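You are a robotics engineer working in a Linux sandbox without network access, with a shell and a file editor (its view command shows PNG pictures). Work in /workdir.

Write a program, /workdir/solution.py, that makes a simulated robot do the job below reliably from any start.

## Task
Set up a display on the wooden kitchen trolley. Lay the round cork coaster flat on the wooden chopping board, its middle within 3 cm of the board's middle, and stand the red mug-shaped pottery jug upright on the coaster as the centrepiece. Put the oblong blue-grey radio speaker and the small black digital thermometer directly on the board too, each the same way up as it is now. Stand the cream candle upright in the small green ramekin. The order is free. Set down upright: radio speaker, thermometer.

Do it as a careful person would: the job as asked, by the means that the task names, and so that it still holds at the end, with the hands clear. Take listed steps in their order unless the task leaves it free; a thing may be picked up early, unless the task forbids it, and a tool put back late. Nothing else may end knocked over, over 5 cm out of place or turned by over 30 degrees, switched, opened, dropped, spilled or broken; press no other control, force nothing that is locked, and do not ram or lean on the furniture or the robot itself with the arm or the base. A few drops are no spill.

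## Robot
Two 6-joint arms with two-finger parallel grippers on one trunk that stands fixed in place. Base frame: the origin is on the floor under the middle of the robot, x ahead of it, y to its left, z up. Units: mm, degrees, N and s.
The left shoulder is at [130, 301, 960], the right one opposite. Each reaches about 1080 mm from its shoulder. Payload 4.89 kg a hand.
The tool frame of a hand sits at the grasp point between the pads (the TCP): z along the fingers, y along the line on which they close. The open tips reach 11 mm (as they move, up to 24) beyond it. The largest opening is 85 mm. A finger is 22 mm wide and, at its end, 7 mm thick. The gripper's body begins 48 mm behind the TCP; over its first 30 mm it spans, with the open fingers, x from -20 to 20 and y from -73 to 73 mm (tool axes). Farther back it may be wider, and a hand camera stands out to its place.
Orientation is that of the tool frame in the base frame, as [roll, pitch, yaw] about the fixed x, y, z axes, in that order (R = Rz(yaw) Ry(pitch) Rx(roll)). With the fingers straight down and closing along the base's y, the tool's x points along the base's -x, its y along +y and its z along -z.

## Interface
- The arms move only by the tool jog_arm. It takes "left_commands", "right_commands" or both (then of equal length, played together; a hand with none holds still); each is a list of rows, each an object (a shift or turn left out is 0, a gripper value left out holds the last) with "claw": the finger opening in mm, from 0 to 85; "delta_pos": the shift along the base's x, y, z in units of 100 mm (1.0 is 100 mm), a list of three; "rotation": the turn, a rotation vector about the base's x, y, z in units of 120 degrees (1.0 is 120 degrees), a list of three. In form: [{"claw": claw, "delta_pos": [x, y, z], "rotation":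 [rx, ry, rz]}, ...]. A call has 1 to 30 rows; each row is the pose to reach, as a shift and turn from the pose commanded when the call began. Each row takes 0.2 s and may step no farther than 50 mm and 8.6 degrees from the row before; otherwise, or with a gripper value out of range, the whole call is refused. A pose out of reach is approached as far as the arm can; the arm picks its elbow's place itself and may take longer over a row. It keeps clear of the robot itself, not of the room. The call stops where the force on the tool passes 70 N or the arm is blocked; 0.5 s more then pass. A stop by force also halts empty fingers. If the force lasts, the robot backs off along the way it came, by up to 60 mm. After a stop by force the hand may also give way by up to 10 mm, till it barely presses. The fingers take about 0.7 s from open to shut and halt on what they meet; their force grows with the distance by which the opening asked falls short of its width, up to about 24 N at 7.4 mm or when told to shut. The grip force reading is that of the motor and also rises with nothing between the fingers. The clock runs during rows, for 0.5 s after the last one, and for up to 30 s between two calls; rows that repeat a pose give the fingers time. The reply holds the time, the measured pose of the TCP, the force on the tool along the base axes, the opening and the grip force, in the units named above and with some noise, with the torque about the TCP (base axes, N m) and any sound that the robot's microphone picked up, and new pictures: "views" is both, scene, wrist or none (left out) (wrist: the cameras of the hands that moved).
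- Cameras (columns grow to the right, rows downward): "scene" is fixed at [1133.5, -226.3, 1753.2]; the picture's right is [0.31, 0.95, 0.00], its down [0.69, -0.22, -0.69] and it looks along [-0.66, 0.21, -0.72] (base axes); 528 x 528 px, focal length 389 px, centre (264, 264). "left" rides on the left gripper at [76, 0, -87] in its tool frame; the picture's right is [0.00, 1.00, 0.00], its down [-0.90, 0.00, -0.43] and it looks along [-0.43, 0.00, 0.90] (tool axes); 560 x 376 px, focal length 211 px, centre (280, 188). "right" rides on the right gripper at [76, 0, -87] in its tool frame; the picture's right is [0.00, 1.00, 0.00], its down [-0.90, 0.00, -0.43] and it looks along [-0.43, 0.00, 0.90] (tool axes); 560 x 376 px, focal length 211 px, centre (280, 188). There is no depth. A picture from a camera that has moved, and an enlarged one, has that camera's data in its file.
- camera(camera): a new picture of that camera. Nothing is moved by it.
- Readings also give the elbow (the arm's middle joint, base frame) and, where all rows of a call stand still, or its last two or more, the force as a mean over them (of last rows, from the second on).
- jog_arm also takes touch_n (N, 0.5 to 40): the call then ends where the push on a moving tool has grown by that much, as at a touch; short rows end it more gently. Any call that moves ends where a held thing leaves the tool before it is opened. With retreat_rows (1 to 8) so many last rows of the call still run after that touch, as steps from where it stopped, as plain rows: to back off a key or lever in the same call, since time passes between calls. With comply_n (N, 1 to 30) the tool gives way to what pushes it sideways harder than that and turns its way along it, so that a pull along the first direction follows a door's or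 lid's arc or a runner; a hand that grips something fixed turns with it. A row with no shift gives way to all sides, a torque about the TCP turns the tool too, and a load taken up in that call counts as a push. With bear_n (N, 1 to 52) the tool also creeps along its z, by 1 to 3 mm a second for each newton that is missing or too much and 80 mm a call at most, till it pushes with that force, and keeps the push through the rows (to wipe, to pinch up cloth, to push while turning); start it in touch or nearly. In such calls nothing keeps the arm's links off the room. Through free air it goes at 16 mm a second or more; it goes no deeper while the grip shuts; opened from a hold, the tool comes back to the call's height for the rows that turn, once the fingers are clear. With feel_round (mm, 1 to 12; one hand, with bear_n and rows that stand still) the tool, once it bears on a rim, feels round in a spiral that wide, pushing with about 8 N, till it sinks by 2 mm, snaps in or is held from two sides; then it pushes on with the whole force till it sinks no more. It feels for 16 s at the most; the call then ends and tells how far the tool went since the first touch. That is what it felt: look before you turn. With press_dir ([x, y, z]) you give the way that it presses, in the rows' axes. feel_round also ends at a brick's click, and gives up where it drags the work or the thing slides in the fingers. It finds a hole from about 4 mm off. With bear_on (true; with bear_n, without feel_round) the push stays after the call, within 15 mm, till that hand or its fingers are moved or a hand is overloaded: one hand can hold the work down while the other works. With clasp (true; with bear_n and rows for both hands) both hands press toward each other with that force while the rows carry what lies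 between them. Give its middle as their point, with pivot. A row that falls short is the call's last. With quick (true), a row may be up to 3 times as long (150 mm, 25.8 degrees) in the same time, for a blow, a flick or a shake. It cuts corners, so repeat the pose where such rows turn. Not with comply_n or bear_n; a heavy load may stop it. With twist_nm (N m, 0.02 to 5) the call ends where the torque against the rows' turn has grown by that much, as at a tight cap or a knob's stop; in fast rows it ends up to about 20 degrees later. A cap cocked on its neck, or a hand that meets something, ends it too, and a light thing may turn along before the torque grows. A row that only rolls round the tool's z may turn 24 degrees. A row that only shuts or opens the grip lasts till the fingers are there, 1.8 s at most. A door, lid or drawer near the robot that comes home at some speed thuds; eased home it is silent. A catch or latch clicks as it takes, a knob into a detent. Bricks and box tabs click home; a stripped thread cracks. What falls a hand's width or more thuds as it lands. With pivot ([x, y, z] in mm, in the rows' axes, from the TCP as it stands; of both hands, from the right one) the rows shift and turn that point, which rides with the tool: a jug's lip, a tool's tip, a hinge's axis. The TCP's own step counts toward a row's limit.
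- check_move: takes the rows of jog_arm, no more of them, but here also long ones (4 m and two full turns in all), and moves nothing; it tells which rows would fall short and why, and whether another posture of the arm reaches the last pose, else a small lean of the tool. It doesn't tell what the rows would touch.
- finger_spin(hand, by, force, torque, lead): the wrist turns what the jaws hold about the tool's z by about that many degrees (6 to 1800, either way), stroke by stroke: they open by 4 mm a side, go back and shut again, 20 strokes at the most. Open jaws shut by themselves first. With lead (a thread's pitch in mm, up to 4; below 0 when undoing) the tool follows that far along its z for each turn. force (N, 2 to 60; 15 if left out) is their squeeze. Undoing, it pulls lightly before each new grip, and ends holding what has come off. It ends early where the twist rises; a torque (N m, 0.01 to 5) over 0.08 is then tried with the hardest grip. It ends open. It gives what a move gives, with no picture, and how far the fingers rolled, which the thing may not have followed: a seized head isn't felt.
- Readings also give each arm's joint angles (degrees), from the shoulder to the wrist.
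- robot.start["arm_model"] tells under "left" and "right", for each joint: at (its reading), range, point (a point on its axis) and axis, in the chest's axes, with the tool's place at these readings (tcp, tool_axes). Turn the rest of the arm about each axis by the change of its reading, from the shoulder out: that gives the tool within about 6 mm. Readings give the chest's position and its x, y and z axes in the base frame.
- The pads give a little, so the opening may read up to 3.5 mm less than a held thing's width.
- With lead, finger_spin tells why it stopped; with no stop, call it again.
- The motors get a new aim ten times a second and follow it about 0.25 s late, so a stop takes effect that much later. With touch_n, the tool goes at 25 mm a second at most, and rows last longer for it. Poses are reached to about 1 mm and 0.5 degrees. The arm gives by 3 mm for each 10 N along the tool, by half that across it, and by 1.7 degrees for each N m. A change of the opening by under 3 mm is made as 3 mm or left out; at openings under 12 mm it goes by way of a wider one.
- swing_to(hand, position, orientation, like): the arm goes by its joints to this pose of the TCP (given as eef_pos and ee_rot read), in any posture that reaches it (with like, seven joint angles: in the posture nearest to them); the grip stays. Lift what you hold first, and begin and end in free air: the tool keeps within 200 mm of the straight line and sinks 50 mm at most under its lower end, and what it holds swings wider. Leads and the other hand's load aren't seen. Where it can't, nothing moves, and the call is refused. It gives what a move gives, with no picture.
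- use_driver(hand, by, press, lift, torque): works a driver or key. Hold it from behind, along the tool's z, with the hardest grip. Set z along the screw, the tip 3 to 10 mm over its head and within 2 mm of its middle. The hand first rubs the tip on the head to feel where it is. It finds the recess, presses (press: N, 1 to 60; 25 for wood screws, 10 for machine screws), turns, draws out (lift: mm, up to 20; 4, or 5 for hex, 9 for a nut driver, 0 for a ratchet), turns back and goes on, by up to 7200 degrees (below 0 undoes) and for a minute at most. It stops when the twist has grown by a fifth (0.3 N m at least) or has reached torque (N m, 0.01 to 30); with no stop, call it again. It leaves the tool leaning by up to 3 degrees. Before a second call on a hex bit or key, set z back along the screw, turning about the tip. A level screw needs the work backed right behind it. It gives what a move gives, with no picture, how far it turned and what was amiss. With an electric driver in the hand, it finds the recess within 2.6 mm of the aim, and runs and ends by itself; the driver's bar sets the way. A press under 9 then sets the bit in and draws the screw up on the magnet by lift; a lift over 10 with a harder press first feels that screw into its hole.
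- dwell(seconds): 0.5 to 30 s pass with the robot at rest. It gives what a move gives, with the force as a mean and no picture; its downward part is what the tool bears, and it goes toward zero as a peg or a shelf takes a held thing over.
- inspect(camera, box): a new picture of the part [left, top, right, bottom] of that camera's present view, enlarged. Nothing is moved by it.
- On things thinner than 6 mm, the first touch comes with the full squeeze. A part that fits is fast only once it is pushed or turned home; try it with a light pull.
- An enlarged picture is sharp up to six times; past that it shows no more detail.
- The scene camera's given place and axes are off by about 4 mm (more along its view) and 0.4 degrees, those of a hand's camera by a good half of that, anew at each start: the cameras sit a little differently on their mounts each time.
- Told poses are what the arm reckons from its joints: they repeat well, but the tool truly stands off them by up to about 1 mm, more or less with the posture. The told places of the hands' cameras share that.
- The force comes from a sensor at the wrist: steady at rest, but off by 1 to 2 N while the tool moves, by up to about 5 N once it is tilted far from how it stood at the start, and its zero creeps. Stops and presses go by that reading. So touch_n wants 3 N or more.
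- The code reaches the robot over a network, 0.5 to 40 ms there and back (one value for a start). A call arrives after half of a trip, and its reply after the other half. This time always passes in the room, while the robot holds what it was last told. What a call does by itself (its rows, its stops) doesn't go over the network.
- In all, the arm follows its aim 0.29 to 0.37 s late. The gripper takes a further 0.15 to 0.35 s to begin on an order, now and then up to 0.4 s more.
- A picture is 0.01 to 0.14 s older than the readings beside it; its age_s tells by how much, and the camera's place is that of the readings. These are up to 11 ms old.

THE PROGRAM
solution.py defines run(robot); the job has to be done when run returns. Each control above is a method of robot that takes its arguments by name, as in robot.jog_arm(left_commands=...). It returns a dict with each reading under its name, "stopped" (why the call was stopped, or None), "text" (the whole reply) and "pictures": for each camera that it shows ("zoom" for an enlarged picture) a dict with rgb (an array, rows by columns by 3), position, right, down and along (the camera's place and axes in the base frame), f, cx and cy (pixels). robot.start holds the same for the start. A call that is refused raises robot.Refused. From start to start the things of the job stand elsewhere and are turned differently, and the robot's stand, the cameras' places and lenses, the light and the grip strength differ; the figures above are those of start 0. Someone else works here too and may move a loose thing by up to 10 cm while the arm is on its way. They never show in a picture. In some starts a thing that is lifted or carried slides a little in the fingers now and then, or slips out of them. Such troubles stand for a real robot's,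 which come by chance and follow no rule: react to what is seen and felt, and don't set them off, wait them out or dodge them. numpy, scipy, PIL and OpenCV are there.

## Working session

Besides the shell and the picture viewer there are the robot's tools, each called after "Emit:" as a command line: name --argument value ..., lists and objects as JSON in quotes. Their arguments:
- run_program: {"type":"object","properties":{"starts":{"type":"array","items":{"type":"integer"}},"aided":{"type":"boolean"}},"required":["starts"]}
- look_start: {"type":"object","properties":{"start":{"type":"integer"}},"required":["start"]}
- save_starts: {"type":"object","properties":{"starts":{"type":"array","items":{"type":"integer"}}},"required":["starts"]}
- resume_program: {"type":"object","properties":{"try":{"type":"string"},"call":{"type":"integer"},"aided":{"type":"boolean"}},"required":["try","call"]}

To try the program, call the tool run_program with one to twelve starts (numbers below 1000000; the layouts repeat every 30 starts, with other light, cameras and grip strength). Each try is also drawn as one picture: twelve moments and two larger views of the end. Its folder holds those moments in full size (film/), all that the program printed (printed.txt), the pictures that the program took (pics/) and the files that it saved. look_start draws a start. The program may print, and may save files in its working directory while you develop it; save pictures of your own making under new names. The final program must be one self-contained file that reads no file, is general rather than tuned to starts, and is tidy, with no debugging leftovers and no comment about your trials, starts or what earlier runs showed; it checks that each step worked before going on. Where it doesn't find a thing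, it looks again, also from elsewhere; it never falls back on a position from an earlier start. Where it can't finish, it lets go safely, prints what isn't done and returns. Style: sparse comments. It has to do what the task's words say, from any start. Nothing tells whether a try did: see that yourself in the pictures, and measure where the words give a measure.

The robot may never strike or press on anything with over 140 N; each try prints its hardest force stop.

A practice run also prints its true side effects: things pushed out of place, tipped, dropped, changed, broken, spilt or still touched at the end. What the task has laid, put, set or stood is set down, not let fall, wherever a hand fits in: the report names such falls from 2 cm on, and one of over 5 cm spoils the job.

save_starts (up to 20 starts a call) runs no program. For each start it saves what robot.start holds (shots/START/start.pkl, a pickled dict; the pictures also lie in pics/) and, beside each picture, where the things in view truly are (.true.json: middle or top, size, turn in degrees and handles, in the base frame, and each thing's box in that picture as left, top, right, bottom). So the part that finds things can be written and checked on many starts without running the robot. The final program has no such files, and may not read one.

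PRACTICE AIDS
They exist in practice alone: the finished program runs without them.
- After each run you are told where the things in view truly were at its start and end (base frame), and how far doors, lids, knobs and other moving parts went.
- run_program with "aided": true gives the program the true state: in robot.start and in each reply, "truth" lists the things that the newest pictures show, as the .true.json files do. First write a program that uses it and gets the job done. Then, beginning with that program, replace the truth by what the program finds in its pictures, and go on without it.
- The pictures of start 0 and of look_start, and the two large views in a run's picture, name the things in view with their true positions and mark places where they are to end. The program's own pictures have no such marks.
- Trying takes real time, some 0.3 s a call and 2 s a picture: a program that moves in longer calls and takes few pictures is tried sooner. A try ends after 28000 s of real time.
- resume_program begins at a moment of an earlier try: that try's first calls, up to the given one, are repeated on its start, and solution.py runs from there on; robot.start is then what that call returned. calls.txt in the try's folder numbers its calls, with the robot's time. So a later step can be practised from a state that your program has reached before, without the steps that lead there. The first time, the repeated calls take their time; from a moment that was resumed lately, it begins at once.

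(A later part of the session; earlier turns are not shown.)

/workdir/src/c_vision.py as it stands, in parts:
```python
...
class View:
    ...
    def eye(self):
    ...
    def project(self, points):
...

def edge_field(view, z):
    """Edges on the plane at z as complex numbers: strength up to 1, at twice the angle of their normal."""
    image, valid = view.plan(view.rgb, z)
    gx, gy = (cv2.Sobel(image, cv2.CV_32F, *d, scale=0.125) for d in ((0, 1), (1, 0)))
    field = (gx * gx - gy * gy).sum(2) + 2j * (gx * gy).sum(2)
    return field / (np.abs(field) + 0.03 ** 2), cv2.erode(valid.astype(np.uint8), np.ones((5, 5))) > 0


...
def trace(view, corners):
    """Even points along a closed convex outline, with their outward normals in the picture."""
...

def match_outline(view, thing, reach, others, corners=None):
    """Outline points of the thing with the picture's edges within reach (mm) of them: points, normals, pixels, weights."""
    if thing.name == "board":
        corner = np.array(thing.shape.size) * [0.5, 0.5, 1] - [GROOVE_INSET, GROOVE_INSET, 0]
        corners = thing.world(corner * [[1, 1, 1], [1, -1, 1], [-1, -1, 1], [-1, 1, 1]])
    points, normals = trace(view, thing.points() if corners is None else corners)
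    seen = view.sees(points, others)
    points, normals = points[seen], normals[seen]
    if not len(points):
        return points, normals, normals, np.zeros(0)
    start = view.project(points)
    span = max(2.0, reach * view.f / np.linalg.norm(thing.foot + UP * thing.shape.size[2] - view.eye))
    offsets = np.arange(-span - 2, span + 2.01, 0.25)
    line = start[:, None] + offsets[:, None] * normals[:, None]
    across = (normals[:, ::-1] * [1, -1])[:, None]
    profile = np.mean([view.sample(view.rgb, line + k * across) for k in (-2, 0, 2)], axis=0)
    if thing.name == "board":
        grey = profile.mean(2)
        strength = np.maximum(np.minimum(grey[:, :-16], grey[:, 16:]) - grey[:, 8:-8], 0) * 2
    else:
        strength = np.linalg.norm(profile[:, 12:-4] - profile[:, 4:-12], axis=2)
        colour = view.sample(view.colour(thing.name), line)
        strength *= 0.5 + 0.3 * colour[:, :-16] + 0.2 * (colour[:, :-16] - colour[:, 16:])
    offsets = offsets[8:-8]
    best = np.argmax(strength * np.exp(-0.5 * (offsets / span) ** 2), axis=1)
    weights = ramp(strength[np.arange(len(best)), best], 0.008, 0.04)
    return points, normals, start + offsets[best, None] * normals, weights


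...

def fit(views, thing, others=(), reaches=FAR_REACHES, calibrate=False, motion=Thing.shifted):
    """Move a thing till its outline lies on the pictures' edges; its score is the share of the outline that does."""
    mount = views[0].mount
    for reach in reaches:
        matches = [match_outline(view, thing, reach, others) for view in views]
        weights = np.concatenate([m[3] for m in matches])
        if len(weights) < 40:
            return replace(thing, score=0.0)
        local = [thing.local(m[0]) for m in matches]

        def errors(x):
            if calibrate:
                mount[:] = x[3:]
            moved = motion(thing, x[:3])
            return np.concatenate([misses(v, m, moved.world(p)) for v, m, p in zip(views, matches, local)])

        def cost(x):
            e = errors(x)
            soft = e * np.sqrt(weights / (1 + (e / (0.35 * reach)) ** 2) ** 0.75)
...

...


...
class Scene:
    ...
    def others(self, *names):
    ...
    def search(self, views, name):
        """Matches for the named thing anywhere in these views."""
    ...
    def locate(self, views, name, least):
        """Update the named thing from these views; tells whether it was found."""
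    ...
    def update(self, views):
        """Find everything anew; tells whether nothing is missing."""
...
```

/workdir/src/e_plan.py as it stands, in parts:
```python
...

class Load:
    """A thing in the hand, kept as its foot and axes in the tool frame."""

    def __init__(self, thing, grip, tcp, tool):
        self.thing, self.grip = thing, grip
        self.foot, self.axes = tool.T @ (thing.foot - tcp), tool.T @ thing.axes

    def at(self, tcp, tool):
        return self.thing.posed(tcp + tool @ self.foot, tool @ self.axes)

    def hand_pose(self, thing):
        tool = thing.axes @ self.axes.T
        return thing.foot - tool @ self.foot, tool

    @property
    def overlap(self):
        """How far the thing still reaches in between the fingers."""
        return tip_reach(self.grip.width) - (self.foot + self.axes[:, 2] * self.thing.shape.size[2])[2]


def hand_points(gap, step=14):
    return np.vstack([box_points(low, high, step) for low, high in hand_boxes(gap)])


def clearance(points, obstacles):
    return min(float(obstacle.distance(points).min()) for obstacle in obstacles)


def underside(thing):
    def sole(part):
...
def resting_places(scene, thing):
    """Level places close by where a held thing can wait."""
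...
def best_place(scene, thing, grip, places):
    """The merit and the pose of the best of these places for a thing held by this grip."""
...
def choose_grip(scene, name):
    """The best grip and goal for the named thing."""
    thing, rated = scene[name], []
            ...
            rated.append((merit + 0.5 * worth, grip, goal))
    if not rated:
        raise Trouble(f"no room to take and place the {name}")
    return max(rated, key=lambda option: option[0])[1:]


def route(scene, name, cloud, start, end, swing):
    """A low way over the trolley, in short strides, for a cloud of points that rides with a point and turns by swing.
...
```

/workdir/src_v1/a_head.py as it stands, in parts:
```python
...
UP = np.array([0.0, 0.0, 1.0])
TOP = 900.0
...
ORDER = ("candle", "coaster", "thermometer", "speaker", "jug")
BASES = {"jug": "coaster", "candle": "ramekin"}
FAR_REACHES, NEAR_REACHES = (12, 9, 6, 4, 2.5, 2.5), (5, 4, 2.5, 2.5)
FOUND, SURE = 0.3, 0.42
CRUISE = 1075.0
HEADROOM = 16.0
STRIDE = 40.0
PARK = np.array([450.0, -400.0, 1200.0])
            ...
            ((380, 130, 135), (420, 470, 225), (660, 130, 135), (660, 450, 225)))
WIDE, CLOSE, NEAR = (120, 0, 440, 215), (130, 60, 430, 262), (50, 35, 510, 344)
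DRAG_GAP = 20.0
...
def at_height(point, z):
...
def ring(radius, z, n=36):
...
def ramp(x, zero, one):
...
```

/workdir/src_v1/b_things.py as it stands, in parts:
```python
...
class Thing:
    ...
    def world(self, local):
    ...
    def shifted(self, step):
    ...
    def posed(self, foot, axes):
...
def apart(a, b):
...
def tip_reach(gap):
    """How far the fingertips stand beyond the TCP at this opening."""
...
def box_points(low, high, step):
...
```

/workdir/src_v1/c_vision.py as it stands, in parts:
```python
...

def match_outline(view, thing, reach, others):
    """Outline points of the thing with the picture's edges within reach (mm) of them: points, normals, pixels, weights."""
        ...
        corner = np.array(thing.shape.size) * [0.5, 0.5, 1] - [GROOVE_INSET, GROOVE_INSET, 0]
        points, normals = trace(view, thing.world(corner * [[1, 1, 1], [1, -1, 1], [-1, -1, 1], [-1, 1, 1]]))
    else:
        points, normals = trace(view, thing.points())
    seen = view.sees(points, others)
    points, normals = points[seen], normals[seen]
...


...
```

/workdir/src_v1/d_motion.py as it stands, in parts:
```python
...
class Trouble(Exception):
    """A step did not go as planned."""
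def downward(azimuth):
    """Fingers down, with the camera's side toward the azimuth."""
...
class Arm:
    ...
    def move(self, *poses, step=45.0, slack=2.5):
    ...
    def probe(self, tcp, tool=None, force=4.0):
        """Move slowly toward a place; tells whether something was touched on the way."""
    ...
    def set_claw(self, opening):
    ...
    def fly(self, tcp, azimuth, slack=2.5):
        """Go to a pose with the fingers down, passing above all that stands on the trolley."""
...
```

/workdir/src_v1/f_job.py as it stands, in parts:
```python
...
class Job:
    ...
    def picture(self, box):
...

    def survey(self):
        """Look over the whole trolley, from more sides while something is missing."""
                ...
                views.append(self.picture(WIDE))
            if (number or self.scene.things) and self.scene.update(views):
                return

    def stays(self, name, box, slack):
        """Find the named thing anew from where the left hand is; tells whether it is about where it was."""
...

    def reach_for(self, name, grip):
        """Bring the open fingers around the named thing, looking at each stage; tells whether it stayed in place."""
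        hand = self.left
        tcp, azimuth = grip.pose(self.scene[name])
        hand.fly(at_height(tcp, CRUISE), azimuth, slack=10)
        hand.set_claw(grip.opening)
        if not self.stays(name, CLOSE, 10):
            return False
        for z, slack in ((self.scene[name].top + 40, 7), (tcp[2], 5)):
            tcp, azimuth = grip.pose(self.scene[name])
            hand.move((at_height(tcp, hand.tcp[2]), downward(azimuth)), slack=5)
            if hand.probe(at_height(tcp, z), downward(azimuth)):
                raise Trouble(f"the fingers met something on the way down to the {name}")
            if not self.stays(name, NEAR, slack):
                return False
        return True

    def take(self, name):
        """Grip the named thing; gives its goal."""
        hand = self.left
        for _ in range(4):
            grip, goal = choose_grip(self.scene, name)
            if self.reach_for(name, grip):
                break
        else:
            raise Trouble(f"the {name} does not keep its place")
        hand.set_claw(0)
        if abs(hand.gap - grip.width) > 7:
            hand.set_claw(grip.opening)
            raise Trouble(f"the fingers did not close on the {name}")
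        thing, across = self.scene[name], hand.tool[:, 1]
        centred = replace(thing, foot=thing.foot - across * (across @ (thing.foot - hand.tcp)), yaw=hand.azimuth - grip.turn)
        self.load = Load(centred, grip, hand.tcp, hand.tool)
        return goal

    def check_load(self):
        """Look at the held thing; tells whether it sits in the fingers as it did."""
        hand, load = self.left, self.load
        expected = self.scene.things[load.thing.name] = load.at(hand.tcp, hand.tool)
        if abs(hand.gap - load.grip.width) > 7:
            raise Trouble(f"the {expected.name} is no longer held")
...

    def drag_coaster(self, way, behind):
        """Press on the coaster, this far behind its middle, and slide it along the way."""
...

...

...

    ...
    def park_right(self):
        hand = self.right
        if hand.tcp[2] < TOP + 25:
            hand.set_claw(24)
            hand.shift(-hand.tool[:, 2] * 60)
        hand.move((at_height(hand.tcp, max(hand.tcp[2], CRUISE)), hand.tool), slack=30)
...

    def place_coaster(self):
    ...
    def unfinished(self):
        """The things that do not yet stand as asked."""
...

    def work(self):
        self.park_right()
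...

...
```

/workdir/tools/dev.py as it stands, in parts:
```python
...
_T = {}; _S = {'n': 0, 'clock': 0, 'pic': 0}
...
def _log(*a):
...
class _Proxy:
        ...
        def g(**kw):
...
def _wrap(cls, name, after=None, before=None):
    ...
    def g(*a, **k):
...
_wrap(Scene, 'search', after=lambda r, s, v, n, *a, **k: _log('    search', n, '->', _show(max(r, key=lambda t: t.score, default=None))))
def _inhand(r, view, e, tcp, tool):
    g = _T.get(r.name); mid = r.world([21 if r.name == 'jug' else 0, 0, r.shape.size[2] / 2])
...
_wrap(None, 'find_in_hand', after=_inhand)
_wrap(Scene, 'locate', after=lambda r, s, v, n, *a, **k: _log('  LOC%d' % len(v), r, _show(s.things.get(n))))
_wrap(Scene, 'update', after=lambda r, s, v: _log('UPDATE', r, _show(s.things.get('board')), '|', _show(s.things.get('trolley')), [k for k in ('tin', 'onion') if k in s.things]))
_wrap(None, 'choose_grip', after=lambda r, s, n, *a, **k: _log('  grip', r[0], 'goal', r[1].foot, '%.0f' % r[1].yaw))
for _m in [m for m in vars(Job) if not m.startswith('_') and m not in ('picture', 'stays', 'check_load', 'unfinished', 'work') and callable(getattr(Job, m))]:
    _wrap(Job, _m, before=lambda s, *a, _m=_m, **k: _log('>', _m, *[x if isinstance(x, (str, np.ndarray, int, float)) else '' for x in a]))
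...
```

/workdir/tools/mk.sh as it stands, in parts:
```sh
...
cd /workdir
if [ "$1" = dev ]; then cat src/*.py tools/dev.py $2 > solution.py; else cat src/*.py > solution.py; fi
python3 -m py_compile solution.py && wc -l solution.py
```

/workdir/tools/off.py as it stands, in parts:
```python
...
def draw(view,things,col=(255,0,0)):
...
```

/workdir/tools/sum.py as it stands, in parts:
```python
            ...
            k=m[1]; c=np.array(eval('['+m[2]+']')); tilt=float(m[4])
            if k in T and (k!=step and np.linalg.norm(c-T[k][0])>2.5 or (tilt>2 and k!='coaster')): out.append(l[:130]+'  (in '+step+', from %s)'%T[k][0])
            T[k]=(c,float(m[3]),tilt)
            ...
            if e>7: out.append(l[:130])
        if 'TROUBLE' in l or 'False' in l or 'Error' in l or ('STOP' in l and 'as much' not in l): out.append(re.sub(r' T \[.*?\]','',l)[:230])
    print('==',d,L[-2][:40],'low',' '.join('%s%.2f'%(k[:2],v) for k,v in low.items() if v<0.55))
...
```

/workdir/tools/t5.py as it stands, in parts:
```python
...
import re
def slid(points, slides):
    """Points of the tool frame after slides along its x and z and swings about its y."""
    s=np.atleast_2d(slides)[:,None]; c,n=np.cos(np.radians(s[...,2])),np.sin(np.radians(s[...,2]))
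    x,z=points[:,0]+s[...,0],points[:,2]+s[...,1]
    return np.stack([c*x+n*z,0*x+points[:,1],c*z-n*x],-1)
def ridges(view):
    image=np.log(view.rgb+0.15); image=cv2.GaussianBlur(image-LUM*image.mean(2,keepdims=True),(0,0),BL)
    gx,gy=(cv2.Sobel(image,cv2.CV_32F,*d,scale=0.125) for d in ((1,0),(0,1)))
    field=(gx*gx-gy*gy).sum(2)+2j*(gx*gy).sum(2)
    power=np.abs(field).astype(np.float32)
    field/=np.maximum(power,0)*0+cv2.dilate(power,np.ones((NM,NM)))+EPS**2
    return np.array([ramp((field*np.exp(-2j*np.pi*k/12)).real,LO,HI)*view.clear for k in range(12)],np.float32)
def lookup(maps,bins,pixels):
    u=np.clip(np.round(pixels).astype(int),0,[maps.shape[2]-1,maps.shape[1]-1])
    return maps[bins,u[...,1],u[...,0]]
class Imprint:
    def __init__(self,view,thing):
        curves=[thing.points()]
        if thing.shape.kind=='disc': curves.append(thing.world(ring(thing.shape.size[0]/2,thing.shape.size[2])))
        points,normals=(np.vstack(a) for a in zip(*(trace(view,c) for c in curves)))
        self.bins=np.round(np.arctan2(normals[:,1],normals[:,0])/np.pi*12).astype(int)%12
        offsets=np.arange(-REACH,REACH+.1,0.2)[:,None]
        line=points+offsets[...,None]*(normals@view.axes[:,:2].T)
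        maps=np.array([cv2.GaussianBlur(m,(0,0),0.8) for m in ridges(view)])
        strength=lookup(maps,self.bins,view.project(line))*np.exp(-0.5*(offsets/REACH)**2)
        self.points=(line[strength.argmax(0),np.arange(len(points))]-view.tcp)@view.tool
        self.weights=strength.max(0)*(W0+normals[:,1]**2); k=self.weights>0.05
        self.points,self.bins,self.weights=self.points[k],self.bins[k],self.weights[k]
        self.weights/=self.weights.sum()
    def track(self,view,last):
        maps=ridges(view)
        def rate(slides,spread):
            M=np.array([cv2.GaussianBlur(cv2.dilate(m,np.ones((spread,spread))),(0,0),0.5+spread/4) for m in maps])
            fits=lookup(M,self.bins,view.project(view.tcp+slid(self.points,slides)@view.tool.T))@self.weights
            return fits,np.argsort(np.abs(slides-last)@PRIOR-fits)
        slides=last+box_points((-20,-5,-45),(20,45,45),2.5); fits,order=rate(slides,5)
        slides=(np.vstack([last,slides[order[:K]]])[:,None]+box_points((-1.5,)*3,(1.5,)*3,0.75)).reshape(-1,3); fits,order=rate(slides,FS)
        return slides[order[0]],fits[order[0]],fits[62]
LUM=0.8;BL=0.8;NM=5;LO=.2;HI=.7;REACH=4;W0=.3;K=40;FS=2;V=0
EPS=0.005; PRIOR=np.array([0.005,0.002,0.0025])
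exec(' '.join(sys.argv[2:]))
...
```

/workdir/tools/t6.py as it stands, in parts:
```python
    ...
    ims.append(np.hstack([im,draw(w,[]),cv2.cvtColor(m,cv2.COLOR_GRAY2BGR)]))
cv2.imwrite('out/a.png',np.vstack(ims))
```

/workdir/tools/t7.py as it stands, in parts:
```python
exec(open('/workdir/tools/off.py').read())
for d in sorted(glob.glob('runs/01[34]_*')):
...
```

```bash
cd /workdir && python3 - <<'E'
p='src/c_vision.py'; s=open(p).read()
s=s.replace("def match_outline(view, thing, reach, others, corners=None):","def match_outline(view, thing, reach, others):")
s=s.replace('''        corners = thing.world(corner * [[1, 1, 1], [1, -1, 1], [-1, -1, 1], [-1, 1, 1]])
    points, normals = trace(view, thing.points() if corners is None else corners)
''','''        points, normals = trace(view, thing.world(corner * [[1, 1, 1], [1, -1, 1], [-1, -1, 1], [-1, 1, 1]]))
    else:
        points, normals = trace(view, thing.points())
''')
s=s.replace("calibrate=False, motion=Thing.shifted):","calibrate=False):").replace("motion(thing, x[:3])","thing.shifted(x[:3])")
s=s.replace('''    gx, gy = (cv2.Sobel(image, cv2.CV_32F, *d, scale=0.125) for d in ((0, 1), (1, 0)))
    field = (gx * gx - gy * gy).sum(2) + 2j * (gx * gy).sum(2)
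    return field''','''    field = edges(image)
    return field''')
s=s.replace('''def edge_field(view, z):
    """Edges on the plane at z as complex numbers: strength up to 1, at twice the angle of their normal."""
''','''def edges(image):
    """Edges as complex numbers: their strength squared, at twice the angle of their normal."""
    gx, gy = (cv2.Sobel(image, cv2.CV_32F, *d, scale=0.125) for d in ((0, 1), (1, 0)))
    return (gx * gx - gy * gy).sum(2) + 2j * (gx * gy).sum(2)


def edge_field(view, z):
''')
s+='''

def slid(points, slides):
    """Points of the tool frame after slides along its x and z and swings about its y, the line on which the pads close."""
    along, down, swing = np.atleast_2d(slides).T[..., None]
    x, z = points[:, 0] + along, points[:, 2] + down
    cos, sin = np.cos(np.radians(swing)), np.sin(np.radians(swing))
    return np.stack([cos * x + sin * z, np.broadcast_to(points[:, 1], x.shape), cos * z - sin * x], -1)


def ridges(view):
    """Maps of the picture's colour edges, one for each of twelve directions."""
    image = np.log(view.rgb + 0.15)
    field = edges(cv2.GaussianBlur(image - 0.85 * image.mean(2, keepdims=True), (0, 0), 0.8))
    field /= cv2.dilate(np.abs(field), np.ones((7, 7))) + 0.008 ** 2
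    return [(ramp((field * np.exp(-2j * np.pi * k / 12)).real, 0.2, 0.7) * view.clear).astype(np.float32) for k in range(12)]


def look_up(maps, directions, pixels, spread):
    maps = np.array([cv2.GaussianBlur(cv2.dilate(m, np.ones((spread, spread))), (0, 0), 0.5 + spread / 4) for m in maps])
    u = np.clip(np.round(pixels).astype(int), 0, [maps.shape[2] - 1, maps.shape[1] - 1])
    return maps[directions, u[..., 1], u[..., 0]]


class Imprint:
    """The edges of a thing that has just been gripped, in the tool frame. Later pictures show how it has slid."""

    def __init__(self, view, thing):
        curves = [thing.points()]
        if thing.shape.kind == "disc":
            curves.append(thing.world(ring(thing.shape.size[0] / 2, thing.shape.size[2])))
        points, normals = (np.vstack(part) for part in zip(*(trace(view, curve) for curve in curves)))
        directions = np.round(np.arctan2(normals[:, 0], normals[:, 1]) / np.pi * 12).astype(int) % 12
        offsets = np.arange(-4, 4.1, 0.2)[:, None]
        lines = points + offsets[..., None] * (normals @ view.axes[:, :2].T)
        strength = look_up(ridges(view), directions, view.project(lines), 1) * np.exp(-offsets ** 2 / 32)
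        weights = strength.max(0) * (0.3 + normals[:, 1] ** 2)
        kept = np.flatnonzero(weights > 0.05)
        self.points = (lines[strength.argmax(0)[kept], kept] - view.tcp) @ view.tool
        self.directions, self.weights = directions[kept], weights[kept] / weights[kept].sum()

    def track(self, view, last):
        """The likeliest slide, of those that fit alike the one nearest to the last, and how well it fits."""
        maps = ridges(view)

        def rank(slides, spread):
            pixels = view.project(view.tcp + slid(self.points, slides) @ view.tool.T)
            fits = look_up(maps, self.directions, pixels, spread) @ self.weights
            order = np.argsort(np.abs(slides - last) @ [0.005, 0.001, 0.0015] - fits)
            return slides[order], fits[order]

        rough = rank(last + box_points((-20, -5, -45), (20, 45, 45), 2.5), 5)[0][:40]
        slides, fits = rank((np.vstack([last, rough])[:, None] + box_points((-1.5,) * 3, (1.5,) * 3, 0.75)).reshape(-1, 3), 3)
        return slides[0], fits[0]
'''
open(p,'w').write(s)

p='src/e_plan.py'; s=open(p).read()
a=s.index("class Load:"); b=s.index("def hand_points")
s=s[:a]+'''class Load:
    """A thing in the hand: its foot and axes in the tool frame when it was gripped, and how it has slid since."""

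    def __init__(self, thing, grip, view):
        self.thing, self.grip, self.imprint = thing, grip, Imprint(view, thing)
        self.frame = (thing.world(np.vstack([np.zeros(3), np.eye(3)])) - view.tcp) @ view.tool
        self.slide = np.zeros(3)

    @property
    def pose(self):
        foot, *ends = slid(self.frame, self.slide)[0]
        return foot, (np.array(ends) - foot).T

    @property
    def overlap(self):
        """How far the thing still reaches in between the fingers."""
        return tip_reach(self.grip.width) + self.thing.shape.size[2] - self.grip.height - self.slide[1]

    def at(self, tcp, tool):
        foot, axes = self.pose
        return self.thing.posed(tcp + tool @ foot, tool @ axes)

    def hand_pose(self, thing):
        foot, axes = self.pose
        tool = thing.axes @ axes.T
        return thing.foot - tool @ foot, tool


'''+s[b:]
s=s.replace('''    if not rated:
        raise Trouble(f"no room to take and place the {name}")
    return max(rated, key=lambda option: option[0])[1:]''','''    return max(rated, key=lambda option: option[0])[1:] if rated else None''')
s=s.replace('"""The best grip and goal for the named thing."""','"""The best grip and goal for the named thing, if there is room for any."""')
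open(p,'w').write(s)

p='src/a_head.py'; s=open(p).read()
s=s.replace("STRIDE = 40.0","STRIDE = 28.0").replace("(50, 35, 510, 344)","(24, 0, 536, 344)")
open(p,'w').write(s)

p='src/f_job.py'; s=open(p).read()
a=s.index("    def reach_for"); b=s.index("    def drag_coaster")
s=s[:a]+'''    def reach_for(self, name, grip):
        """Bring the open fingers around the named thing, looking at each stage; tells whether it stayed in place."""
        hand = self.left
        tcp, azimuth = grip.pose(self.scene[name])
        hand.fly(at_height(tcp, CRUISE), azimuth, slack=10)
        hand.set_claw(grip.opening)
        for z, box, slack in ((self.scene[name].top + 40, CLOSE, 10), (tcp[2], NEAR, 7)):
            if not self.stays(name, box, slack):
                return False
            tcp, azimuth = grip.pose(self.scene[name])
            hand.move((at_height(tcp, hand.tcp[2]), downward(azimuth)), slack=5)
            if hand.probe(at_height(tcp, z), downward(azimuth)):
                raise Trouble(f"the fingers met something on the way down to the {name}")
        return not 0 < fit([self.picture(NEAR)], self.scene[name], self.scene.others(name), NEAR_REACHES).score < 0.5

    def take(self, name):
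        """Grip the named thing; gives its goal."""
        hand = self.left
        for _ in range(4):
            plan = choose_grip(self.scene, name)
            if not plan:
                raise Trouble(f"there is no room to take the {name}")
            grip, goal = plan
            if self.reach_for(name, grip):
                break
        else:
            raise Trouble(f"the {name} does not keep its place")
        hand.set_claw(0)
        if abs(hand.gap - grip.width) > 6:
            hand.set_claw(grip.opening)
            raise Trouble(f"the fingers did not close on the {name}")
        thing, across = self.scene[name], hand.tool[:, 1]
        centred = replace(thing, foot=thing.foot - across * (across @ (thing.foot - hand.tcp)), yaw=hand.azimuth - grip.turn)
        self.load = Load(centred, grip, self.picture(NEAR))
        return goal

    def held(self):
        return self.load.at(self.left.tcp, self.left.tool)

    def check_load(self):
        """Look at the held thing; tells whether it sits in the fingers as it did."""
        load, name = self.load, self.load.thing.name
        self.scene.things[name] = self.held()
        if self.left.gap < load.grip.width - 6:
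            self.load = None
            raise Trouble(f"the {name} has slipped out")
        self.view = self.picture(NEAR)
        slide, match = load.imprint.track(self.view, load.slide)
        if match < 0.4 or (np.abs(slide - load.slide) < [4, 3.5, 4.5]).all():
            return True
        load.slide = slide
        return False

    def lift(self, z, least_overlap):
        """Hold the thing upright with its foot at z, however it slides."""
        for _ in range(6):
            if self.load.overlap < least_overlap:
                break
            thing = self.held()
            self.left.move(self.load.hand_pose(replace(thing, foot=at_height(thing.foot, z), lean=np.eye(3))), step=14, slack=6)
            if self.check_load():
                return
        raise Trouble(f"the {self.load.thing.name} slides too far in the fingers")

    def carry(self, goal, least_overlap):
        """Bring the held thing over its goal, low and upright, looking at it after each stride."""
        thing = replace(self.held(), lean=np.eye(3))
        tcp, tool = self.load.hand_pose(thing)
        cloud = np.vstack([tcp + hand_points(self.load.grip.width, 20) @ tool.T, underside(thing)]) - thing.foot
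        swing = self.load.grip.pose(goal)[1] - self.load.grip.pose(thing)[1]
        first, *stops = route(self.scene, thing.name, cloud, thing.foot, goal.foot, swing)
        self.lift(first[0][2], least_overlap)
        for foot, turned in stops:
            pose = self.load.hand_pose(replace(thing, foot=foot, yaw=thing.yaw + turned))
            touched = self.left.probe(*pose, force=6)
            if not self.check_load():
                self.lift(foot[2], least_overlap)
            elif touched or np.linalg.norm(self.left.tcp - pose[0]) > 6:
                raise Trouble(f"the way of the {thing.name} is blocked")

    def set_down(self, goal):
        hand = self.left
        for _ in range(3):
            tcp, tool = self.load.hand_pose(goal)
            hand.move((at_height(tcp, hand.tcp[2]), tool), step=14)
            touched = hand.probe(tcp - UP * (8 + max(self.load.slide[1], 0)), tool)
            self.check_load()
            thing = self.held()
            if thing.tilt < 10 and thing.foot[2] < goal.foot[2] + (12 if touched else 2):
                self.scene.things[goal.name] = goal
                return self.let_go()
            self.lift(max(thing.foot[2], goal.foot[2]) + HEADROOM, 0)
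        raise Trouble(f"the {goal.name} does not come to rest where it should")

    def let_go(self):
        hand, grip, top, self.load = self.left, self.load.grip, self.held().top, None
        hand.set_claw(min(grip.opening, grip.width + 16))
        hand.move((at_height(hand.tcp, max(hand.tcp[2] + 20, top + 40)), hand.tool), step=12, slack=10)

    def put_aside(self):
        """Set the held thing down at a level place close by, or failing that, right where it is."""
        try:
            self.check_load()
            rest = best_place(self.scene, self.held(), self.load.grip, resting_places(self.scene, self.held()))[1]
            if rest:
                if apart(rest.foot, self.held().foot) > 5:
                    self.carry(rest, 0)
                self.set_down(rest)
        finally:
            if self.load:
                self.left.probe(at_height(self.left.tcp, TOP + self.load.grip.height - 8))
                self.let_go()

    def transfer(self, name):
        goal = self.take(name)
        try:
            for _ in range(3):
                self.carry(goal, 20)
                if name not in BASES:
                    break
                if not self.scene.locate([self.view], BASES[name], FOUND):
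                    raise Trouble(f"the {BASES[name]} is not where it was expected")
                if BASES[name] in self.unfinished():
                    raise Trouble(f"the {BASES[name]} is out of its place")
                before, goal = goal, replace(goal, foot=at_height(self.scene[BASES[name]].foot, goal.foot[2]))
                if apart(before.foot, goal.foot) < 6:
                    break
            self.set_down(goal)
        finally:
            if self.load:
                self.put_aside()

'''+s[b:]
a=s.index("    def work(self):")
s=s[:a]+'''    def next_step(self, tries):
        """The next thing to deal with; one that keeps failing waits for the others."""
        todo = self.unfinished()
        for name in sorted(todo, key=lambda name: tries[name] // 2):
            if (tries[name] < 6 and {name, BASES.get(name, "board"), "trolley"} <= set(self.scene.things)
                    and BASES.get(name) not in todo and (name == "coaster" or choose_grip(self.scene, name))):
                return name
        return None

    def work(self):
        tries, idle = dict.fromkeys(ORDER, 0), 0
        while idle < 3:
            name = None
            try:
                self.park_right()
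                self.survey(thorough=idle > 0 or not self.scene.things)
                if not self.unfinished():
                    return
                name = self.next_step(tries)
                if name:
                    tries[name] += 1
                    self.place_coaster() if name == "coaster" else self.transfer(name)
            except (Trouble, self.robot.Refused) as trouble:
                print(f"Looking again: {trouble}.")
            idle = 0 if name else idle + 1


def run(robot):
    job = Job(robot)
    job.work()
    todo = job.unfinished()
    print("Not done: " + ", ".join(todo) if todo else "The display is set up.")
'''
s=s.replace("def survey(self):","def survey(self, thorough):").replace("if (number or self.scene.things) and self.scene.update(views):","if (number or not thorough) and self.scene.update(views):")
s=s.replace('''        hand = self.right
        if hand.tcp[2] < TOP + 25:''','''        hand = self.right
        if np.linalg.norm(hand.tcp - PARK) < 30:
            return
        if hand.tcp[2] < TOP + 25:''')
open(p,'w').write(s)

p='tools/dev.py'; s=open(p).read()
a=s.index("def _inhand"); b=s.index("_wrap(Scene, 'locate'")
s=s[:a]+'''def _inhand(r, im, view, last):
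    L = _S['job'].load; g = _T.get(L.thing.name); t = L.thing
    mid = (t.world([21 if t.name == 'jug' else 0, 0, t.shape.size[2] / 2]) - _S['ref'].tcp) @ _S['ref'].tool
    true = (np.array(g['centre']) - view.tcp) @ view.tool if g else mid
    _log('  HAND %s fit %.2f slide %s' % (t.name, r[1], r[0]), 'true %s err %s tilt %s' % ((true - mid)[[0, 2]], (slid(mid[None], r[0])[0, 0] - true)[[0, 2]], g and g['tilt']))
_wrap(Imprint, 'track', after=_inhand)
_wrap(Imprint, '__init__', after=lambda r, s, v, t: _S.update(ref=v))
'''+s[b:]
s=s.replace("_log('  grip', r[0], 'goal', r[1].foot, '%.0f' % r[1].yaw))","_log('  grip', n, *((r[0], 'goal', r[1].foot, '%.0f' % r[1].yaw) if r else ('none',))))")
s=s.replace("('picture', 'stays', 'check_load', 'unfinished', 'work')","('picture', 'stays', 'check_load', 'unfinished', 'work', 'held', 'next_step', 'park_right')")
open(p,'w').write(s)
p='tools/sum.py'; s=open(p).read()
s=s.replace("        if 'TROUBLE' in l",'''        m=re.search(r'HAND (\\w+) fit (\\S+) slide \\[(.*?)\\] true \\[(.*?)\\] err \\[(.*?)\\]',l)
        if m:
            v=[np.array([float(x) for x in m[k].split()]) for k in (3,4,5)]; low['H'+m[1]]=min(low.get('H'+m[1],1),float(m[2]))
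            if np.linalg.norm(v[2])>6 or np.linalg.norm(v[1]-last)>3 or abs(v[0][2]-lsw)>5: out.append(l[:130]); last=v[1]; lsw=v[0][2]
        if '> take' in l: last=np.zeros(2); lsw=0
        if 'TROUBLE' in l''').replace("(tilt>2 and k!='coaster')","(tilt>9 and k!='coaster')").replace("k[:2]","k[:3]")
open(p,'w').write(s)
E
tools/mk.sh dev
```

```text
1294 solution.py
```

Emit:
run_program --starts '[1,3,8,7,4,2]' --aided true

```text
start 1: the program ran to its end; ended at 409 s after 260 calls; force stops 0; side effects: none; picture: runs/015_start1/film.png
truly, at the start (base frame, mm): cork coaster middle [765.0, 150.0, 902.0], turned 0.0 degrees; chopping board middle [496.0, 202.0, 909.0], turned -174.0 degrees; pottery jug middle [770.0, 321.0, 950.0], turned 90.0 degrees; radio speaker middle [420.0, 545.0, 931.0], turned 0.0 degrees; room thermometer middle [329.0, 404.0, 927.0], turned 153.0 degrees; candle middle [417.0, 450.0, 950.0], turned -33.0 degrees; ramekin middle [583.0, 437.0, 922.0], turned -31.0 degrees; cocoa sachet middle [685.0, 511.0, 971.0], turned -69.0 degrees; cocoa sachet middle [698.0, 540.0, 974.0], turned -159.0 degrees; cocoa sachet middle [714.0, 498.0, 974.0], turned 21.0 degrees; sachet tin middle [706.0, 519.0, 957.0], turned -2.0 degrees; cocoa sachet middle [727.0, 527.0, 971.0], turned 111.0 degrees; onion middle [713.0, 427.0, 932.0], turned 0.0 degrees
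truly, at the end (base frame, mm): cork coaster middle [495.0, 203.0, 920.0], turned 1.0 degrees; chopping board middle [496.0, 202.0, 909.0], turned -174.0 degrees; pottery jug middle [493.0, 222.0, 973.0], turned 93.0 degrees; radio speaker middle [358.0, 186.0, 949.0], turned -84.0 degrees; room thermometer middle [652.0, 146.0, 945.0], turned 96.0 degrees; candle middle [588.0, 435.0, 955.0], turned -33.0 degrees; ramekin middle [583.0, 437.0, 922.0], turned -31.0 degrees; wooden turner middle [885.0, 465.0, 1042.0], turned -126.0 degrees; wooden spoon middle [864.0, 500.0, 1043.0], turned -180.0 degrees; cocoa sachet middle [714.0, 498.0, 974.0], turned 21.0 degrees; cocoa sachet middle [685.0, 511.0, 971.0], turned -69.0 degrees; onion middle [714.0, 427.0, 932.0], turned 0.0 degrees; cocoa sachet middle [727.0, 527.0, 971.0], turned 111.0 degrees; cocoa sachet middle [698.0, 540.0, 974.0], turned -159.0 degrees; white wine bottle middle [962.0, 385.0, 1050.0], turned 25.0 degrees; sachet tin middle [706.0, 519.0, 957.0], turned -2.0 degrees
truly, parts that move: kitchen trolley drawer slides from 0 (shut) to 280 (open) mm: 0 at the start, 0 to 0 on the way, 0 at the end
The display is set up.

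start 3: the program ran to its end; ended at 390 s after 252 calls; force stops 0; side effects: none; picture: runs/015_start3/film.png
truly, at the start (base frame, mm): cork coaster middle [815.0, 100.0, 902.0], turned 0.0 degrees; chopping board middle [559.0, 206.0, 909.0], turned -2.0 degrees; pottery jug middle [820.0, 271.0, 950.0], turned 90.0 degrees; radio speaker middle [470.0, 495.0, 931.0], turned 0.0 degrees; room thermometer middle [459.0, 413.0, 927.0], turned 103.0 degrees; candle middle [520.0, 400.0, 950.0], turned 0.0 degrees; ramekin middle [630.0, 464.0, 922.0], turned 71.0 degrees; cocoa sachet middle [748.0, 490.0, 974.0], turned -159.0 degrees; cocoa sachet middle [735.0, 461.0, 971.0], turned -69.0 degrees; cocoa sachet middle [764.0, 448.0, 974.0], turned 21.0 degrees; cocoa sachet middle [777.0, 477.0, 971.0], turned 111.0 degrees; sachet tin middle [756.0, 469.0, 957.0], turned -2.0 degrees; onion middle [763.0, 377.0, 932.0], turned 0.0 degrees; wooden spoon middle [914.0, 450.0, 1043.0], turned -180.0 degrees
truly, at the end (base frame, mm): cork coaster middle [561.0, 209.0, 920.0], turned 0.0 degrees; chopping board middle [559.0, 206.0, 909.0], turned -2.0 degrees; pottery jug middle [560.0, 230.0, 973.0], turned 91.0 degrees; radio speaker middle [423.0, 208.0, 949.0], turned 88.0 degrees; room thermometer middle [706.0, 133.0, 945.0], turned 88.0 degrees; candle middle [635.0, 465.0, 955.0], turned 0.0 degrees; ramekin middle [630.0, 464.0, 922.0], turned 71.0 degrees
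truly, parts that move: kitchen trolley drawer slides from 0 (shut) to 280 (open) mm: 0 at the start, 0 to 0 on the way, 0 at the end
The display is set up.

start 8: the program ran to its end; ended at 411 s after 262 calls; force stops 0; side effects: none; picture: runs/015_start8/film.png
truly, at the start (base frame, mm): cork coaster middle [815.0, 100.0, 902.0], turned 0.0 degrees; chopping board middle [559.0, 206.0, 909.0], turned -2.0 degrees; pottery jug middle [820.0, 271.0, 950.0], turned 90.0 degrees; radio speaker middle [470.0, 495.0, 931.0], turned 0.0 degrees; room thermometer middle [384.0, 404.0, 927.0], turned 138.0 degrees; candle middle [508.0, 417.0, 950.0], turned -54.0 degrees; ramekin middle [655.0, 450.0, 922.0], turned -179.0 degrees; cocoa sachet middle [735.0, 461.0, 971.0], turned -69.0 degrees; cocoa sachet middle [748.0, 490.0, 974.0], turned -159.0 degrees; cocoa sachet middle [764.0, 448.0, 974.0], turned 21.0 degrees
truly, at the end (base frame, mm): cork coaster middle [558.0, 206.0, 920.0], turned 0.0 degrees; chopping board middle [559.0, 206.0, 909.0], turned -2.0 degrees; pottery jug middle [557.0, 229.0, 973.0], turned 91.0 degrees; radio speaker middle [423.0, 209.0, 949.0], turned 88.0 degrees; room thermometer middle [703.0, 131.0, 945.0], turned 89.0 degrees; candle middle [660.0, 456.0, 955.0], turned -72.0 degrees; ramekin middle [655.0, 450.0, 922.0], turned -179.0 degrees
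truly, parts that move: kitchen trolley drawer slides from 0 (shut) to 280 (open) mm: 0 at the start, 0 to 0 on the way, 0 at the end
The display is set up.

start 7: the program ran to its end; ended at 400 s after 250 calls; force stops 0; side effects: none; picture: runs/015_start7/film.png
truly, at the start (base frame, mm): cork coaster middle [815.0, 100.0, 902.0], turned 0.0 degrees; chopping board middle [546.0, 178.0, 909.0], turned 180.0 degrees; pottery jug middle [820.0, 271.0, 950.0], turned 90.0 degrees; radio speaker middle [470.0, 495.0, 931.0], turned 0.0 degrees; room thermometer middle [409.0, 412.0, 927.0], turned -54.0 degrees; candle middle [541.0, 362.0, 950.0], turned -105.0 degrees; ramekin middle [626.0, 478.0, 922.0], turned 119.0 degrees; cocoa sachet middle [735.0, 461.0, 971.0], turned -69.0 degrees; cocoa sachet middle [748.0, 490.0, 974.0], turned -159.0 degrees; cocoa sachet middle [764.0, 448.0, 974.0], turned 21.0 degrees; cocoa sachet middle [777.0, 477.0, 971.0], turned 111.0 degrees; sachet tin middle [756.0, 469.0, 957.0], turned -2.0 degrees; onion middle [763.0, 377.0, 932.0], turned 0.0 degrees; wooden spoon middle [914.0, 450.0, 1043.0], turned -180.0 degrees; nylon spoon middle [935.0, 485.0, 1039.0], turned 120.0 degrees; wooden turner middle [935.0, 415.0, 1042.0], turned -126.0 degrees
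truly, at the end (base frame, mm): cork coaster middle [547.0, 179.0, 920.0], turned 1.0 degrees; chopping board middle [546.0, 178.0, 909.0], turned 179.0 degrees; pottery jug middle [547.0, 201.0, 973.0], turned 91.0 degrees; radio speaker middle [408.0, 178.0, 949.0], turned 90.0 degrees; room thermometer middle [694.0, 107.0, 945.0], turned -91.0 degrees; candle middle [631.0, 480.0, 955.0], turned -105.0 degrees; ramekin middle [626.0, 478.0, 922.0], turned 119.0 degrees
truly, parts that move: kitchen trolley drawer slides from 0 (shut) to 280 (open) mm: 0 at the start, 0 to 0 on the way, 0 at the end
The display is set up.

start 4: the program ran to its end; ended at 455 s after 294 calls; force stops 0; side effects: none; picture: runs/015_start4/film.png
truly, at the start (base frame, mm): cork coaster middle [815.0, 150.0, 902.0], turned 0.0 degrees; chopping board middle [523.0, 237.0, 909.0], turned 179.0 degrees; pottery jug middle [811.0, 291.0, 950.0], turned 69.0 degrees; radio speaker middle [470.0, 545.0, 931.0], turned 0.0 degrees; room thermometer middle [433.0, 483.0, 927.0], turned -179.0 degrees; candle middle [505.0, 426.0, 950.0], turned -9.0 degrees; ramekin middle [655.0, 464.0, 922.0], turned 176.0 degrees; cocoa sachet middle [735.0, 511.0, 971.0], turned -69.0 degrees; cocoa sachet middle [748.0, 540.0, 974.0], turned -159.0 degrees; cocoa sachet middle [764.0, 498.0, 974.0], turned 21.0 degrees; sachet tin middle [756.0, 519.0, 957.0], turned -2.0 degrees; cocoa sachet middle [777.0, 527.0, 971.0], turned 111.0 degrees; onion middle [763.0, 427.0, 932.0], turned 0.0 degrees
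truly, at the end (base frame, mm): cork coaster middle [524.0, 236.0, 920.0], turned 1.0 degrees; chopping board middle [523.0, 237.0, 909.0], turned 179.0 degrees; pottery jug middle [528.0, 258.0, 973.0], turned 72.0 degrees; radio speaker middle [383.0, 240.0, 949.0], turned 90.0 degrees; room thermometer middle [669.0, 165.0, 945.0], turned -91.0 degrees; candle middle [661.0, 466.0, 955.0], turned -10.0 degrees; ramekin middle [655.0, 464.0, 922.0], turned 176.0 degrees; wooden turner middle [935.0, 465.0, 1042.0], turned -126.0 degrees; wooden spoon middle [914.0, 500.0, 1043.0], turned -180.0 degrees; cocoa sachet middle [764.0, 498.0, 974.0], turned 21.0 degrees; cocoa sachet middle [735.0, 511.0, 971.0], turned -69.0 degrees; onion middle [763.0, 427.0, 932.0], turned 0.0 degrees; cocoa sachet middle [748.0, 540.0, 974.0], turned -159.0 degrees; wooden spoon middle [976.0, 464.0, 1043.0], turned -60.0 degrees; cocoa sachet middle [777.0, 527.0, 971.0], turned 111.0 degrees; nylon spoon middle [935.0, 535.0, 1039.0], turned 120.0 degrees
truly, parts that move: kitchen trolley drawer slides from 0 (shut) to 280 (open) mm: 0 at the start, 0 to 0 on the way, 0 at the end
Looking again: the thermometer slides too far in the fingers.
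The display is set up.

start 2: the program ran to its end; ended at 377 s after 240 calls; force stops 0; side effects: none; picture: runs/015_start2/film.png
truly, at the start (base frame, mm): cork coaster middle [765.0, 150.0, 902.0], turned 0.0 degrees; chopping board middle [509.0, 256.0, 909.0], turned -2.0 degrees; pottery jug middle [770.0, 321.0, 950.0], turned 90.0 degrees; radio speaker middle [349.0, 508.0, 931.0], turned 50.0 degrees; room thermometer middle [277.0, 313.0, 927.0], turned 89.0 degrees; candle middle [502.0, 463.0, 950.0], turned -97.0 degrees; ramekin middle [590.0, 490.0, 922.0], turned 0.0 degrees; cocoa sachet middle [685.0, 511.0, 971.0], turned -69.0 degrees; cocoa sachet middle [698.0, 540.0, 974.0], turned -159.0 degrees
truly, at the end (base frame, mm): cork coaster middle [512.0, 261.0, 920.0], turned -1.0 degrees; chopping board middle [509.0, 256.0, 909.0], turned -2.0 degrees; pottery jug middle [510.0, 284.0, 973.0], turned 90.0 degrees; radio speaker middle [374.0, 258.0, 949.0], turned 88.0 degrees; room thermometer middle [656.0, 180.0, 945.0], turned 88.0 degrees; candle middle [595.0, 489.0, 955.0], turned -99.0 degrees; ramekin middle [590.0, 490.0, 922.0], turned 0.0 degrees; wooden turner middle [885.0, 465.0, 1042.0], turned -126.0 degrees; wooden spoon middle [864.0, 500.0, 1043.0], turned -180.0 degrees; wooden spoon middle [926.0, 464.0, 1043.0], turned -60.0 degrees; cocoa sachet middle [714.0, 498.0, 974.0], turned 21.0 degrees; cocoa sachet middle [685.0, 511.0, 971.0], turned -69.0 degrees; nylon spoon middle [885.0, 535.0, 1039.0], turned 120.0 degrees; onion middle [714.0, 427.0, 932.0], turned 0.0 degrees; cocoa sachet middle [727.0, 527.0, 971.0], turned 111.0 degrees; cocoa sachet middle [698.0, 540.0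, 974.0], turned -159.0 degrees
truly, parts that move: kitchen trolley drawer slides from 0 (shut) to 280 (open) mm: 0 at the start, 0 to 0 on the way, 0 at the end
The display is set up.
```

```bash
cd /workdir && python3 tools/sum.py 015
```

```text
== runs/015_start1 260  408.7 END cpu 37 low ram0.54 the0.32
    149  256.0   HAND thermometer fit 0.90 slide [ 0.   3.2 -0.8] true [-1.6  4.3] err [ 1.5 -1.1] tilt 1
== runs/015_start2 240  376.6 END cpu 35 low can0.48 the0.46
     37   67.5   HAND candle fit 0.61 slide [-0.8  5.   0. ] true [0.5 4.8] err [-1.3  0.2] tilt 0
    227  358.7   HAND jug fit 0.85 slide [0.8 0.  0. ] true [3.  0.4] err [-2.2 -0.4] tilt 0
== runs/015_start3 252  390.1 END cpu 32 low ram0.53 the0.48 Hca0.53
    129  230.5   HAND thermometer fit 0.75 slide [ 0.   8.5 -2.5] true [1.8 7.2] err [-2.4  1.3] tilt 1
    143  245.4   HAND thermometer fit 0.71 slide [-1.8  7.8  3.5] true [1.2 7.5] err [-2.1  0.4] tilt 1
    171  286.6   HAND speaker fit 0.88 slide [ 0.  18.5  0.8] true [ 2.  17.5] err [-1.8  1. ] tilt 0
    181  297.3   HAND speaker fit 0.80 slide [ 0.8 26.  -0.8] true [ 1.8 24. ] err [-1.4  2. ] tilt 1
== runs/015_start4 294  455.1 END cpu 44 low ram0.41 can0.45 the0.44
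     26   54.1   HAND candle fit 0.78 slide [-1.8  1.  -0.8] true [-3.2 -0.4] err [1.1 1.4] tilt 0
     55   92.8   LOC2 True ramekin  [656.5 473.2 900. ] yaw 0 score 0.43 err [1.5 9.2] 
    104  197.5   LOC2 True ramekin  [655.9 472.6 900. ] yaw 0 score 0.43 err [0.9 8.6] 
    117  219.3   HAND thermometer fit 0.89 slide [ 0.   0.8 13.5] true [-0.6  0.1] err [2.2 0.5] tilt 0
    118  221.1    TRUE thermometer [432.0, 489.0, 945.0] yaw -179.0 tilt 14 foot [915.0, 974.0]  (in thermometer, from [432. 483. 943.])
    119  221.1   HAND thermometer fit 0.89 slide [ -3.2   1.5 -12.5] true [-1.  -0.3] err [-3.8  0.8] tilt 14
    120  223.4    TRUE thermometer [433.0, 477.0, 945.0] yaw -179.0 tilt 13 foot [916.0, 974.0]  (in thermometer, from [432. 489. 945.])
    121  223.4   HAND thermometer fit 0.89 slide [ -3.2  28.2 -14. ] true [-0.5  0. ] err [-11.   26.4] tilt 13
    121  223.4 TROUBLE lift the thermometer slides too far in the fingers
    122  223.4   HAND thermometer fit 0.90 slide [ -4.   29.2 -13.2] true [-0.5  0. ] err [-11.5  27.3] tilt 13
    124  226.7    TRUE thermometer [432.0, 476.0, 929.0] yaw -179.0 tilt 14 foot [900.0, 959.0]  (in thermometer, from [433. 477. 945.])
    125  226.7   HAND thermometer fit 0.91 slide [-2.5 23.2 15.2] true [-0.4  0.7] err [ 5.7 22.3] tilt 14
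    126  229.3    TRUE thermometer [432.0, 501.0, 967.0] yaw -179.0 tilt 15 foot [937.0, 996.0]  (in thermometer, from [432. 476. 929.])
    127  229.3   HAND thermometer fit 0.91 slide [ -2.5  30.  -10.8] true [-0.4  0. ] err [-8.8 28.8] tilt 15
== runs/015_start7 250  400.1 END cpu 37 low ram0.49 can0.44 the0.33
== runs/015_start8 262  410.9 END cpu 41 low ram0.49 the0.43
     28   56.6   HAND candle fit 0.78 slide [-1.8 15.8  0.8] true [-1.8 16.3] err [ 0.6 -0.5] tilt 1
     48   79.1   HAND candle fit 0.80 slide [-2.5 19.8  0.8] true [-1.8 19.4] err [-0.2  0.4] tilt 1
     50   80.6   LOC1 True ramekin  [660.1 455.3 900. ] yaw 0 score 0.85 err [5.1 5.3] 
     61   99.0   LOC2 True ramekin  [660.  458.1 900. ] yaw 0 score 0.51 err [5.  8.1] 
    110  203.4   LOC2 True ramekin  [661.2 459.  900. ] yaw 0 score 0.49 err [6.2 9. ] 
    166  279.8   LOC2 True ramekin  [661.6 458.9 900. ] yaw 0 score 0.50 err [6.6 8.9] 
    179  300.9   HAND speaker fit 0.89 slide [ 0.  -0.8 -0.8] true [3.  0.7] err [-3.  -1.4] tilt 0
    201  325.9   HAND speaker fit 0.75 slide [ 1.5  2.5 -4.8] true [2.8 4.7] err [-1.5 -2.1] tilt 5
    254  397.7   HAND jug fit 0.80 slide [0. 0. 0.] true [ 3.3 -0.4] err [-3.3  0.4] tilt 0
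```

```bash
cd /workdir
grep -hE "LOC. True (thermometer|candle|ramekin).*score 0\.[34]" runs/015_start[17]/log.txt | cut -c1-120; grep -h -B1 "LOC1 True ramekin" runs/015*/log.txt | grep LOC | cut -c1-120
cat > tools/t8.py <<'E'
exec(open('/workdir/tools/off.py').read())
ims=[]
for a in sys.argv[1:]:
    d,n=a.split(':'); (v,),S,tr=load('runs/'+d,int(n))
    ims.append(draw(v,[t for k,t in S.things.items() if k not in('trolley','board','tin','onion')]))
    cv2.putText(ims[-1],a,(4,16),0,0.5,(0,0,255),1)
h=max(i.shape[0] for i in ims); w=max(i.shape[1] for i in ims); c=min(3,len(ims))
out=np.zeros((h*((len(ims)+c-1)//c),w*c,3),np.uint8)
for k,i in enumerate(ims): out[k//c*h:k//c*h+i.shape[0],k%c*w:k%c*w+i.shape[1]]=i
cv2.imwrite('out/a.png',out)
E
grep -E "picture v1(1[0-9]|2[01])" runs/015_start4/log.txt | tr '\n' ' '; python3 tools/t8.py 015_start4:115 015_start4:117 015_start4:121 015_start8:50 015_start8:59 015_start8:61
```

```text
160  272.7   LOC2 True thermometer  [650.8 143.5 918. ] yaw 98 score 0.32 err [-0.2 -2.5] 2
212  344.3   LOC2 True thermometer  [650.8 143.3 918. ] yaw 98 score 0.33 err [-1.2 -2.7] 2
260  408.7   LOC2 True thermometer  [650.7 143.4 918. ] yaw 98 score 0.33 err [-1.3 -2.6] 2
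 19   46.3   LOC1 True candle  [540.1 363.  900. ] yaw 0 score 0.44 err [-0.9  1. ] 
154  268.8   LOC2 True thermometer  [693.3 108.7 918. ] yaw 91 score 0.38 err [-0.7  1.7] 2
204  338.0   LOC2 True thermometer  [694.1 107.9 918. ] yaw 91 score 0.33 err [0.1 0.9] 2
250  400.1   LOC2 True ramekin  [627.6 477.8 900. ] yaw 0 score 0.49 err [ 1.6 -0.2] 
250  400.1   LOC2 True thermometer  [694.  108.5 918. ] yaw 91 score 0.38 err [-0.   1.5] 2
 42   74.9   LOC1 True ramekin  [585.4 435.  900. ] yaw 0 score 0.90 err [ 2.4 -2. ] 
 34   63.0   LOC1 True ramekin  [596.3 490.9 900. ] yaw 0 score 0.80 err [6.3 0.9] 
 40   70.8   LOC1 True ramekin  [634.2 464.7 900. ] yaw 0 score 0.84 err [4.2 0.7] 
 38   69.6   LOC1 True ramekin  [657.6 465.4 900. ] yaw 0 score 0.88 err [2.6 1.4] 
 44   74.5   LOC1 True ramekin  [658.4 465.6 900. ] yaw 0 score 0.75 err [3.4 1.6] 
 38   71.2   LOC1 True ramekin  [630.7 480.1 900. ] yaw 0 score 0.81 err [4.7 2.1] 
 44   75.7   LOC1 True ramekin  [658.1 453.3 900. ] yaw 0 score 0.85 err [3.1 3.3] 
 50   80.6   LOC1 True ramekin  [660.1 455.3 900. ] yaw 0 score 0.85 err [5.1 5.3] 
110  210.0   picture v110 113  214.8   picture v113 115  217.3   picture v115 117  219.3   picture v117 119  221.1   picture v119 121  223.4   picture v121 
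```

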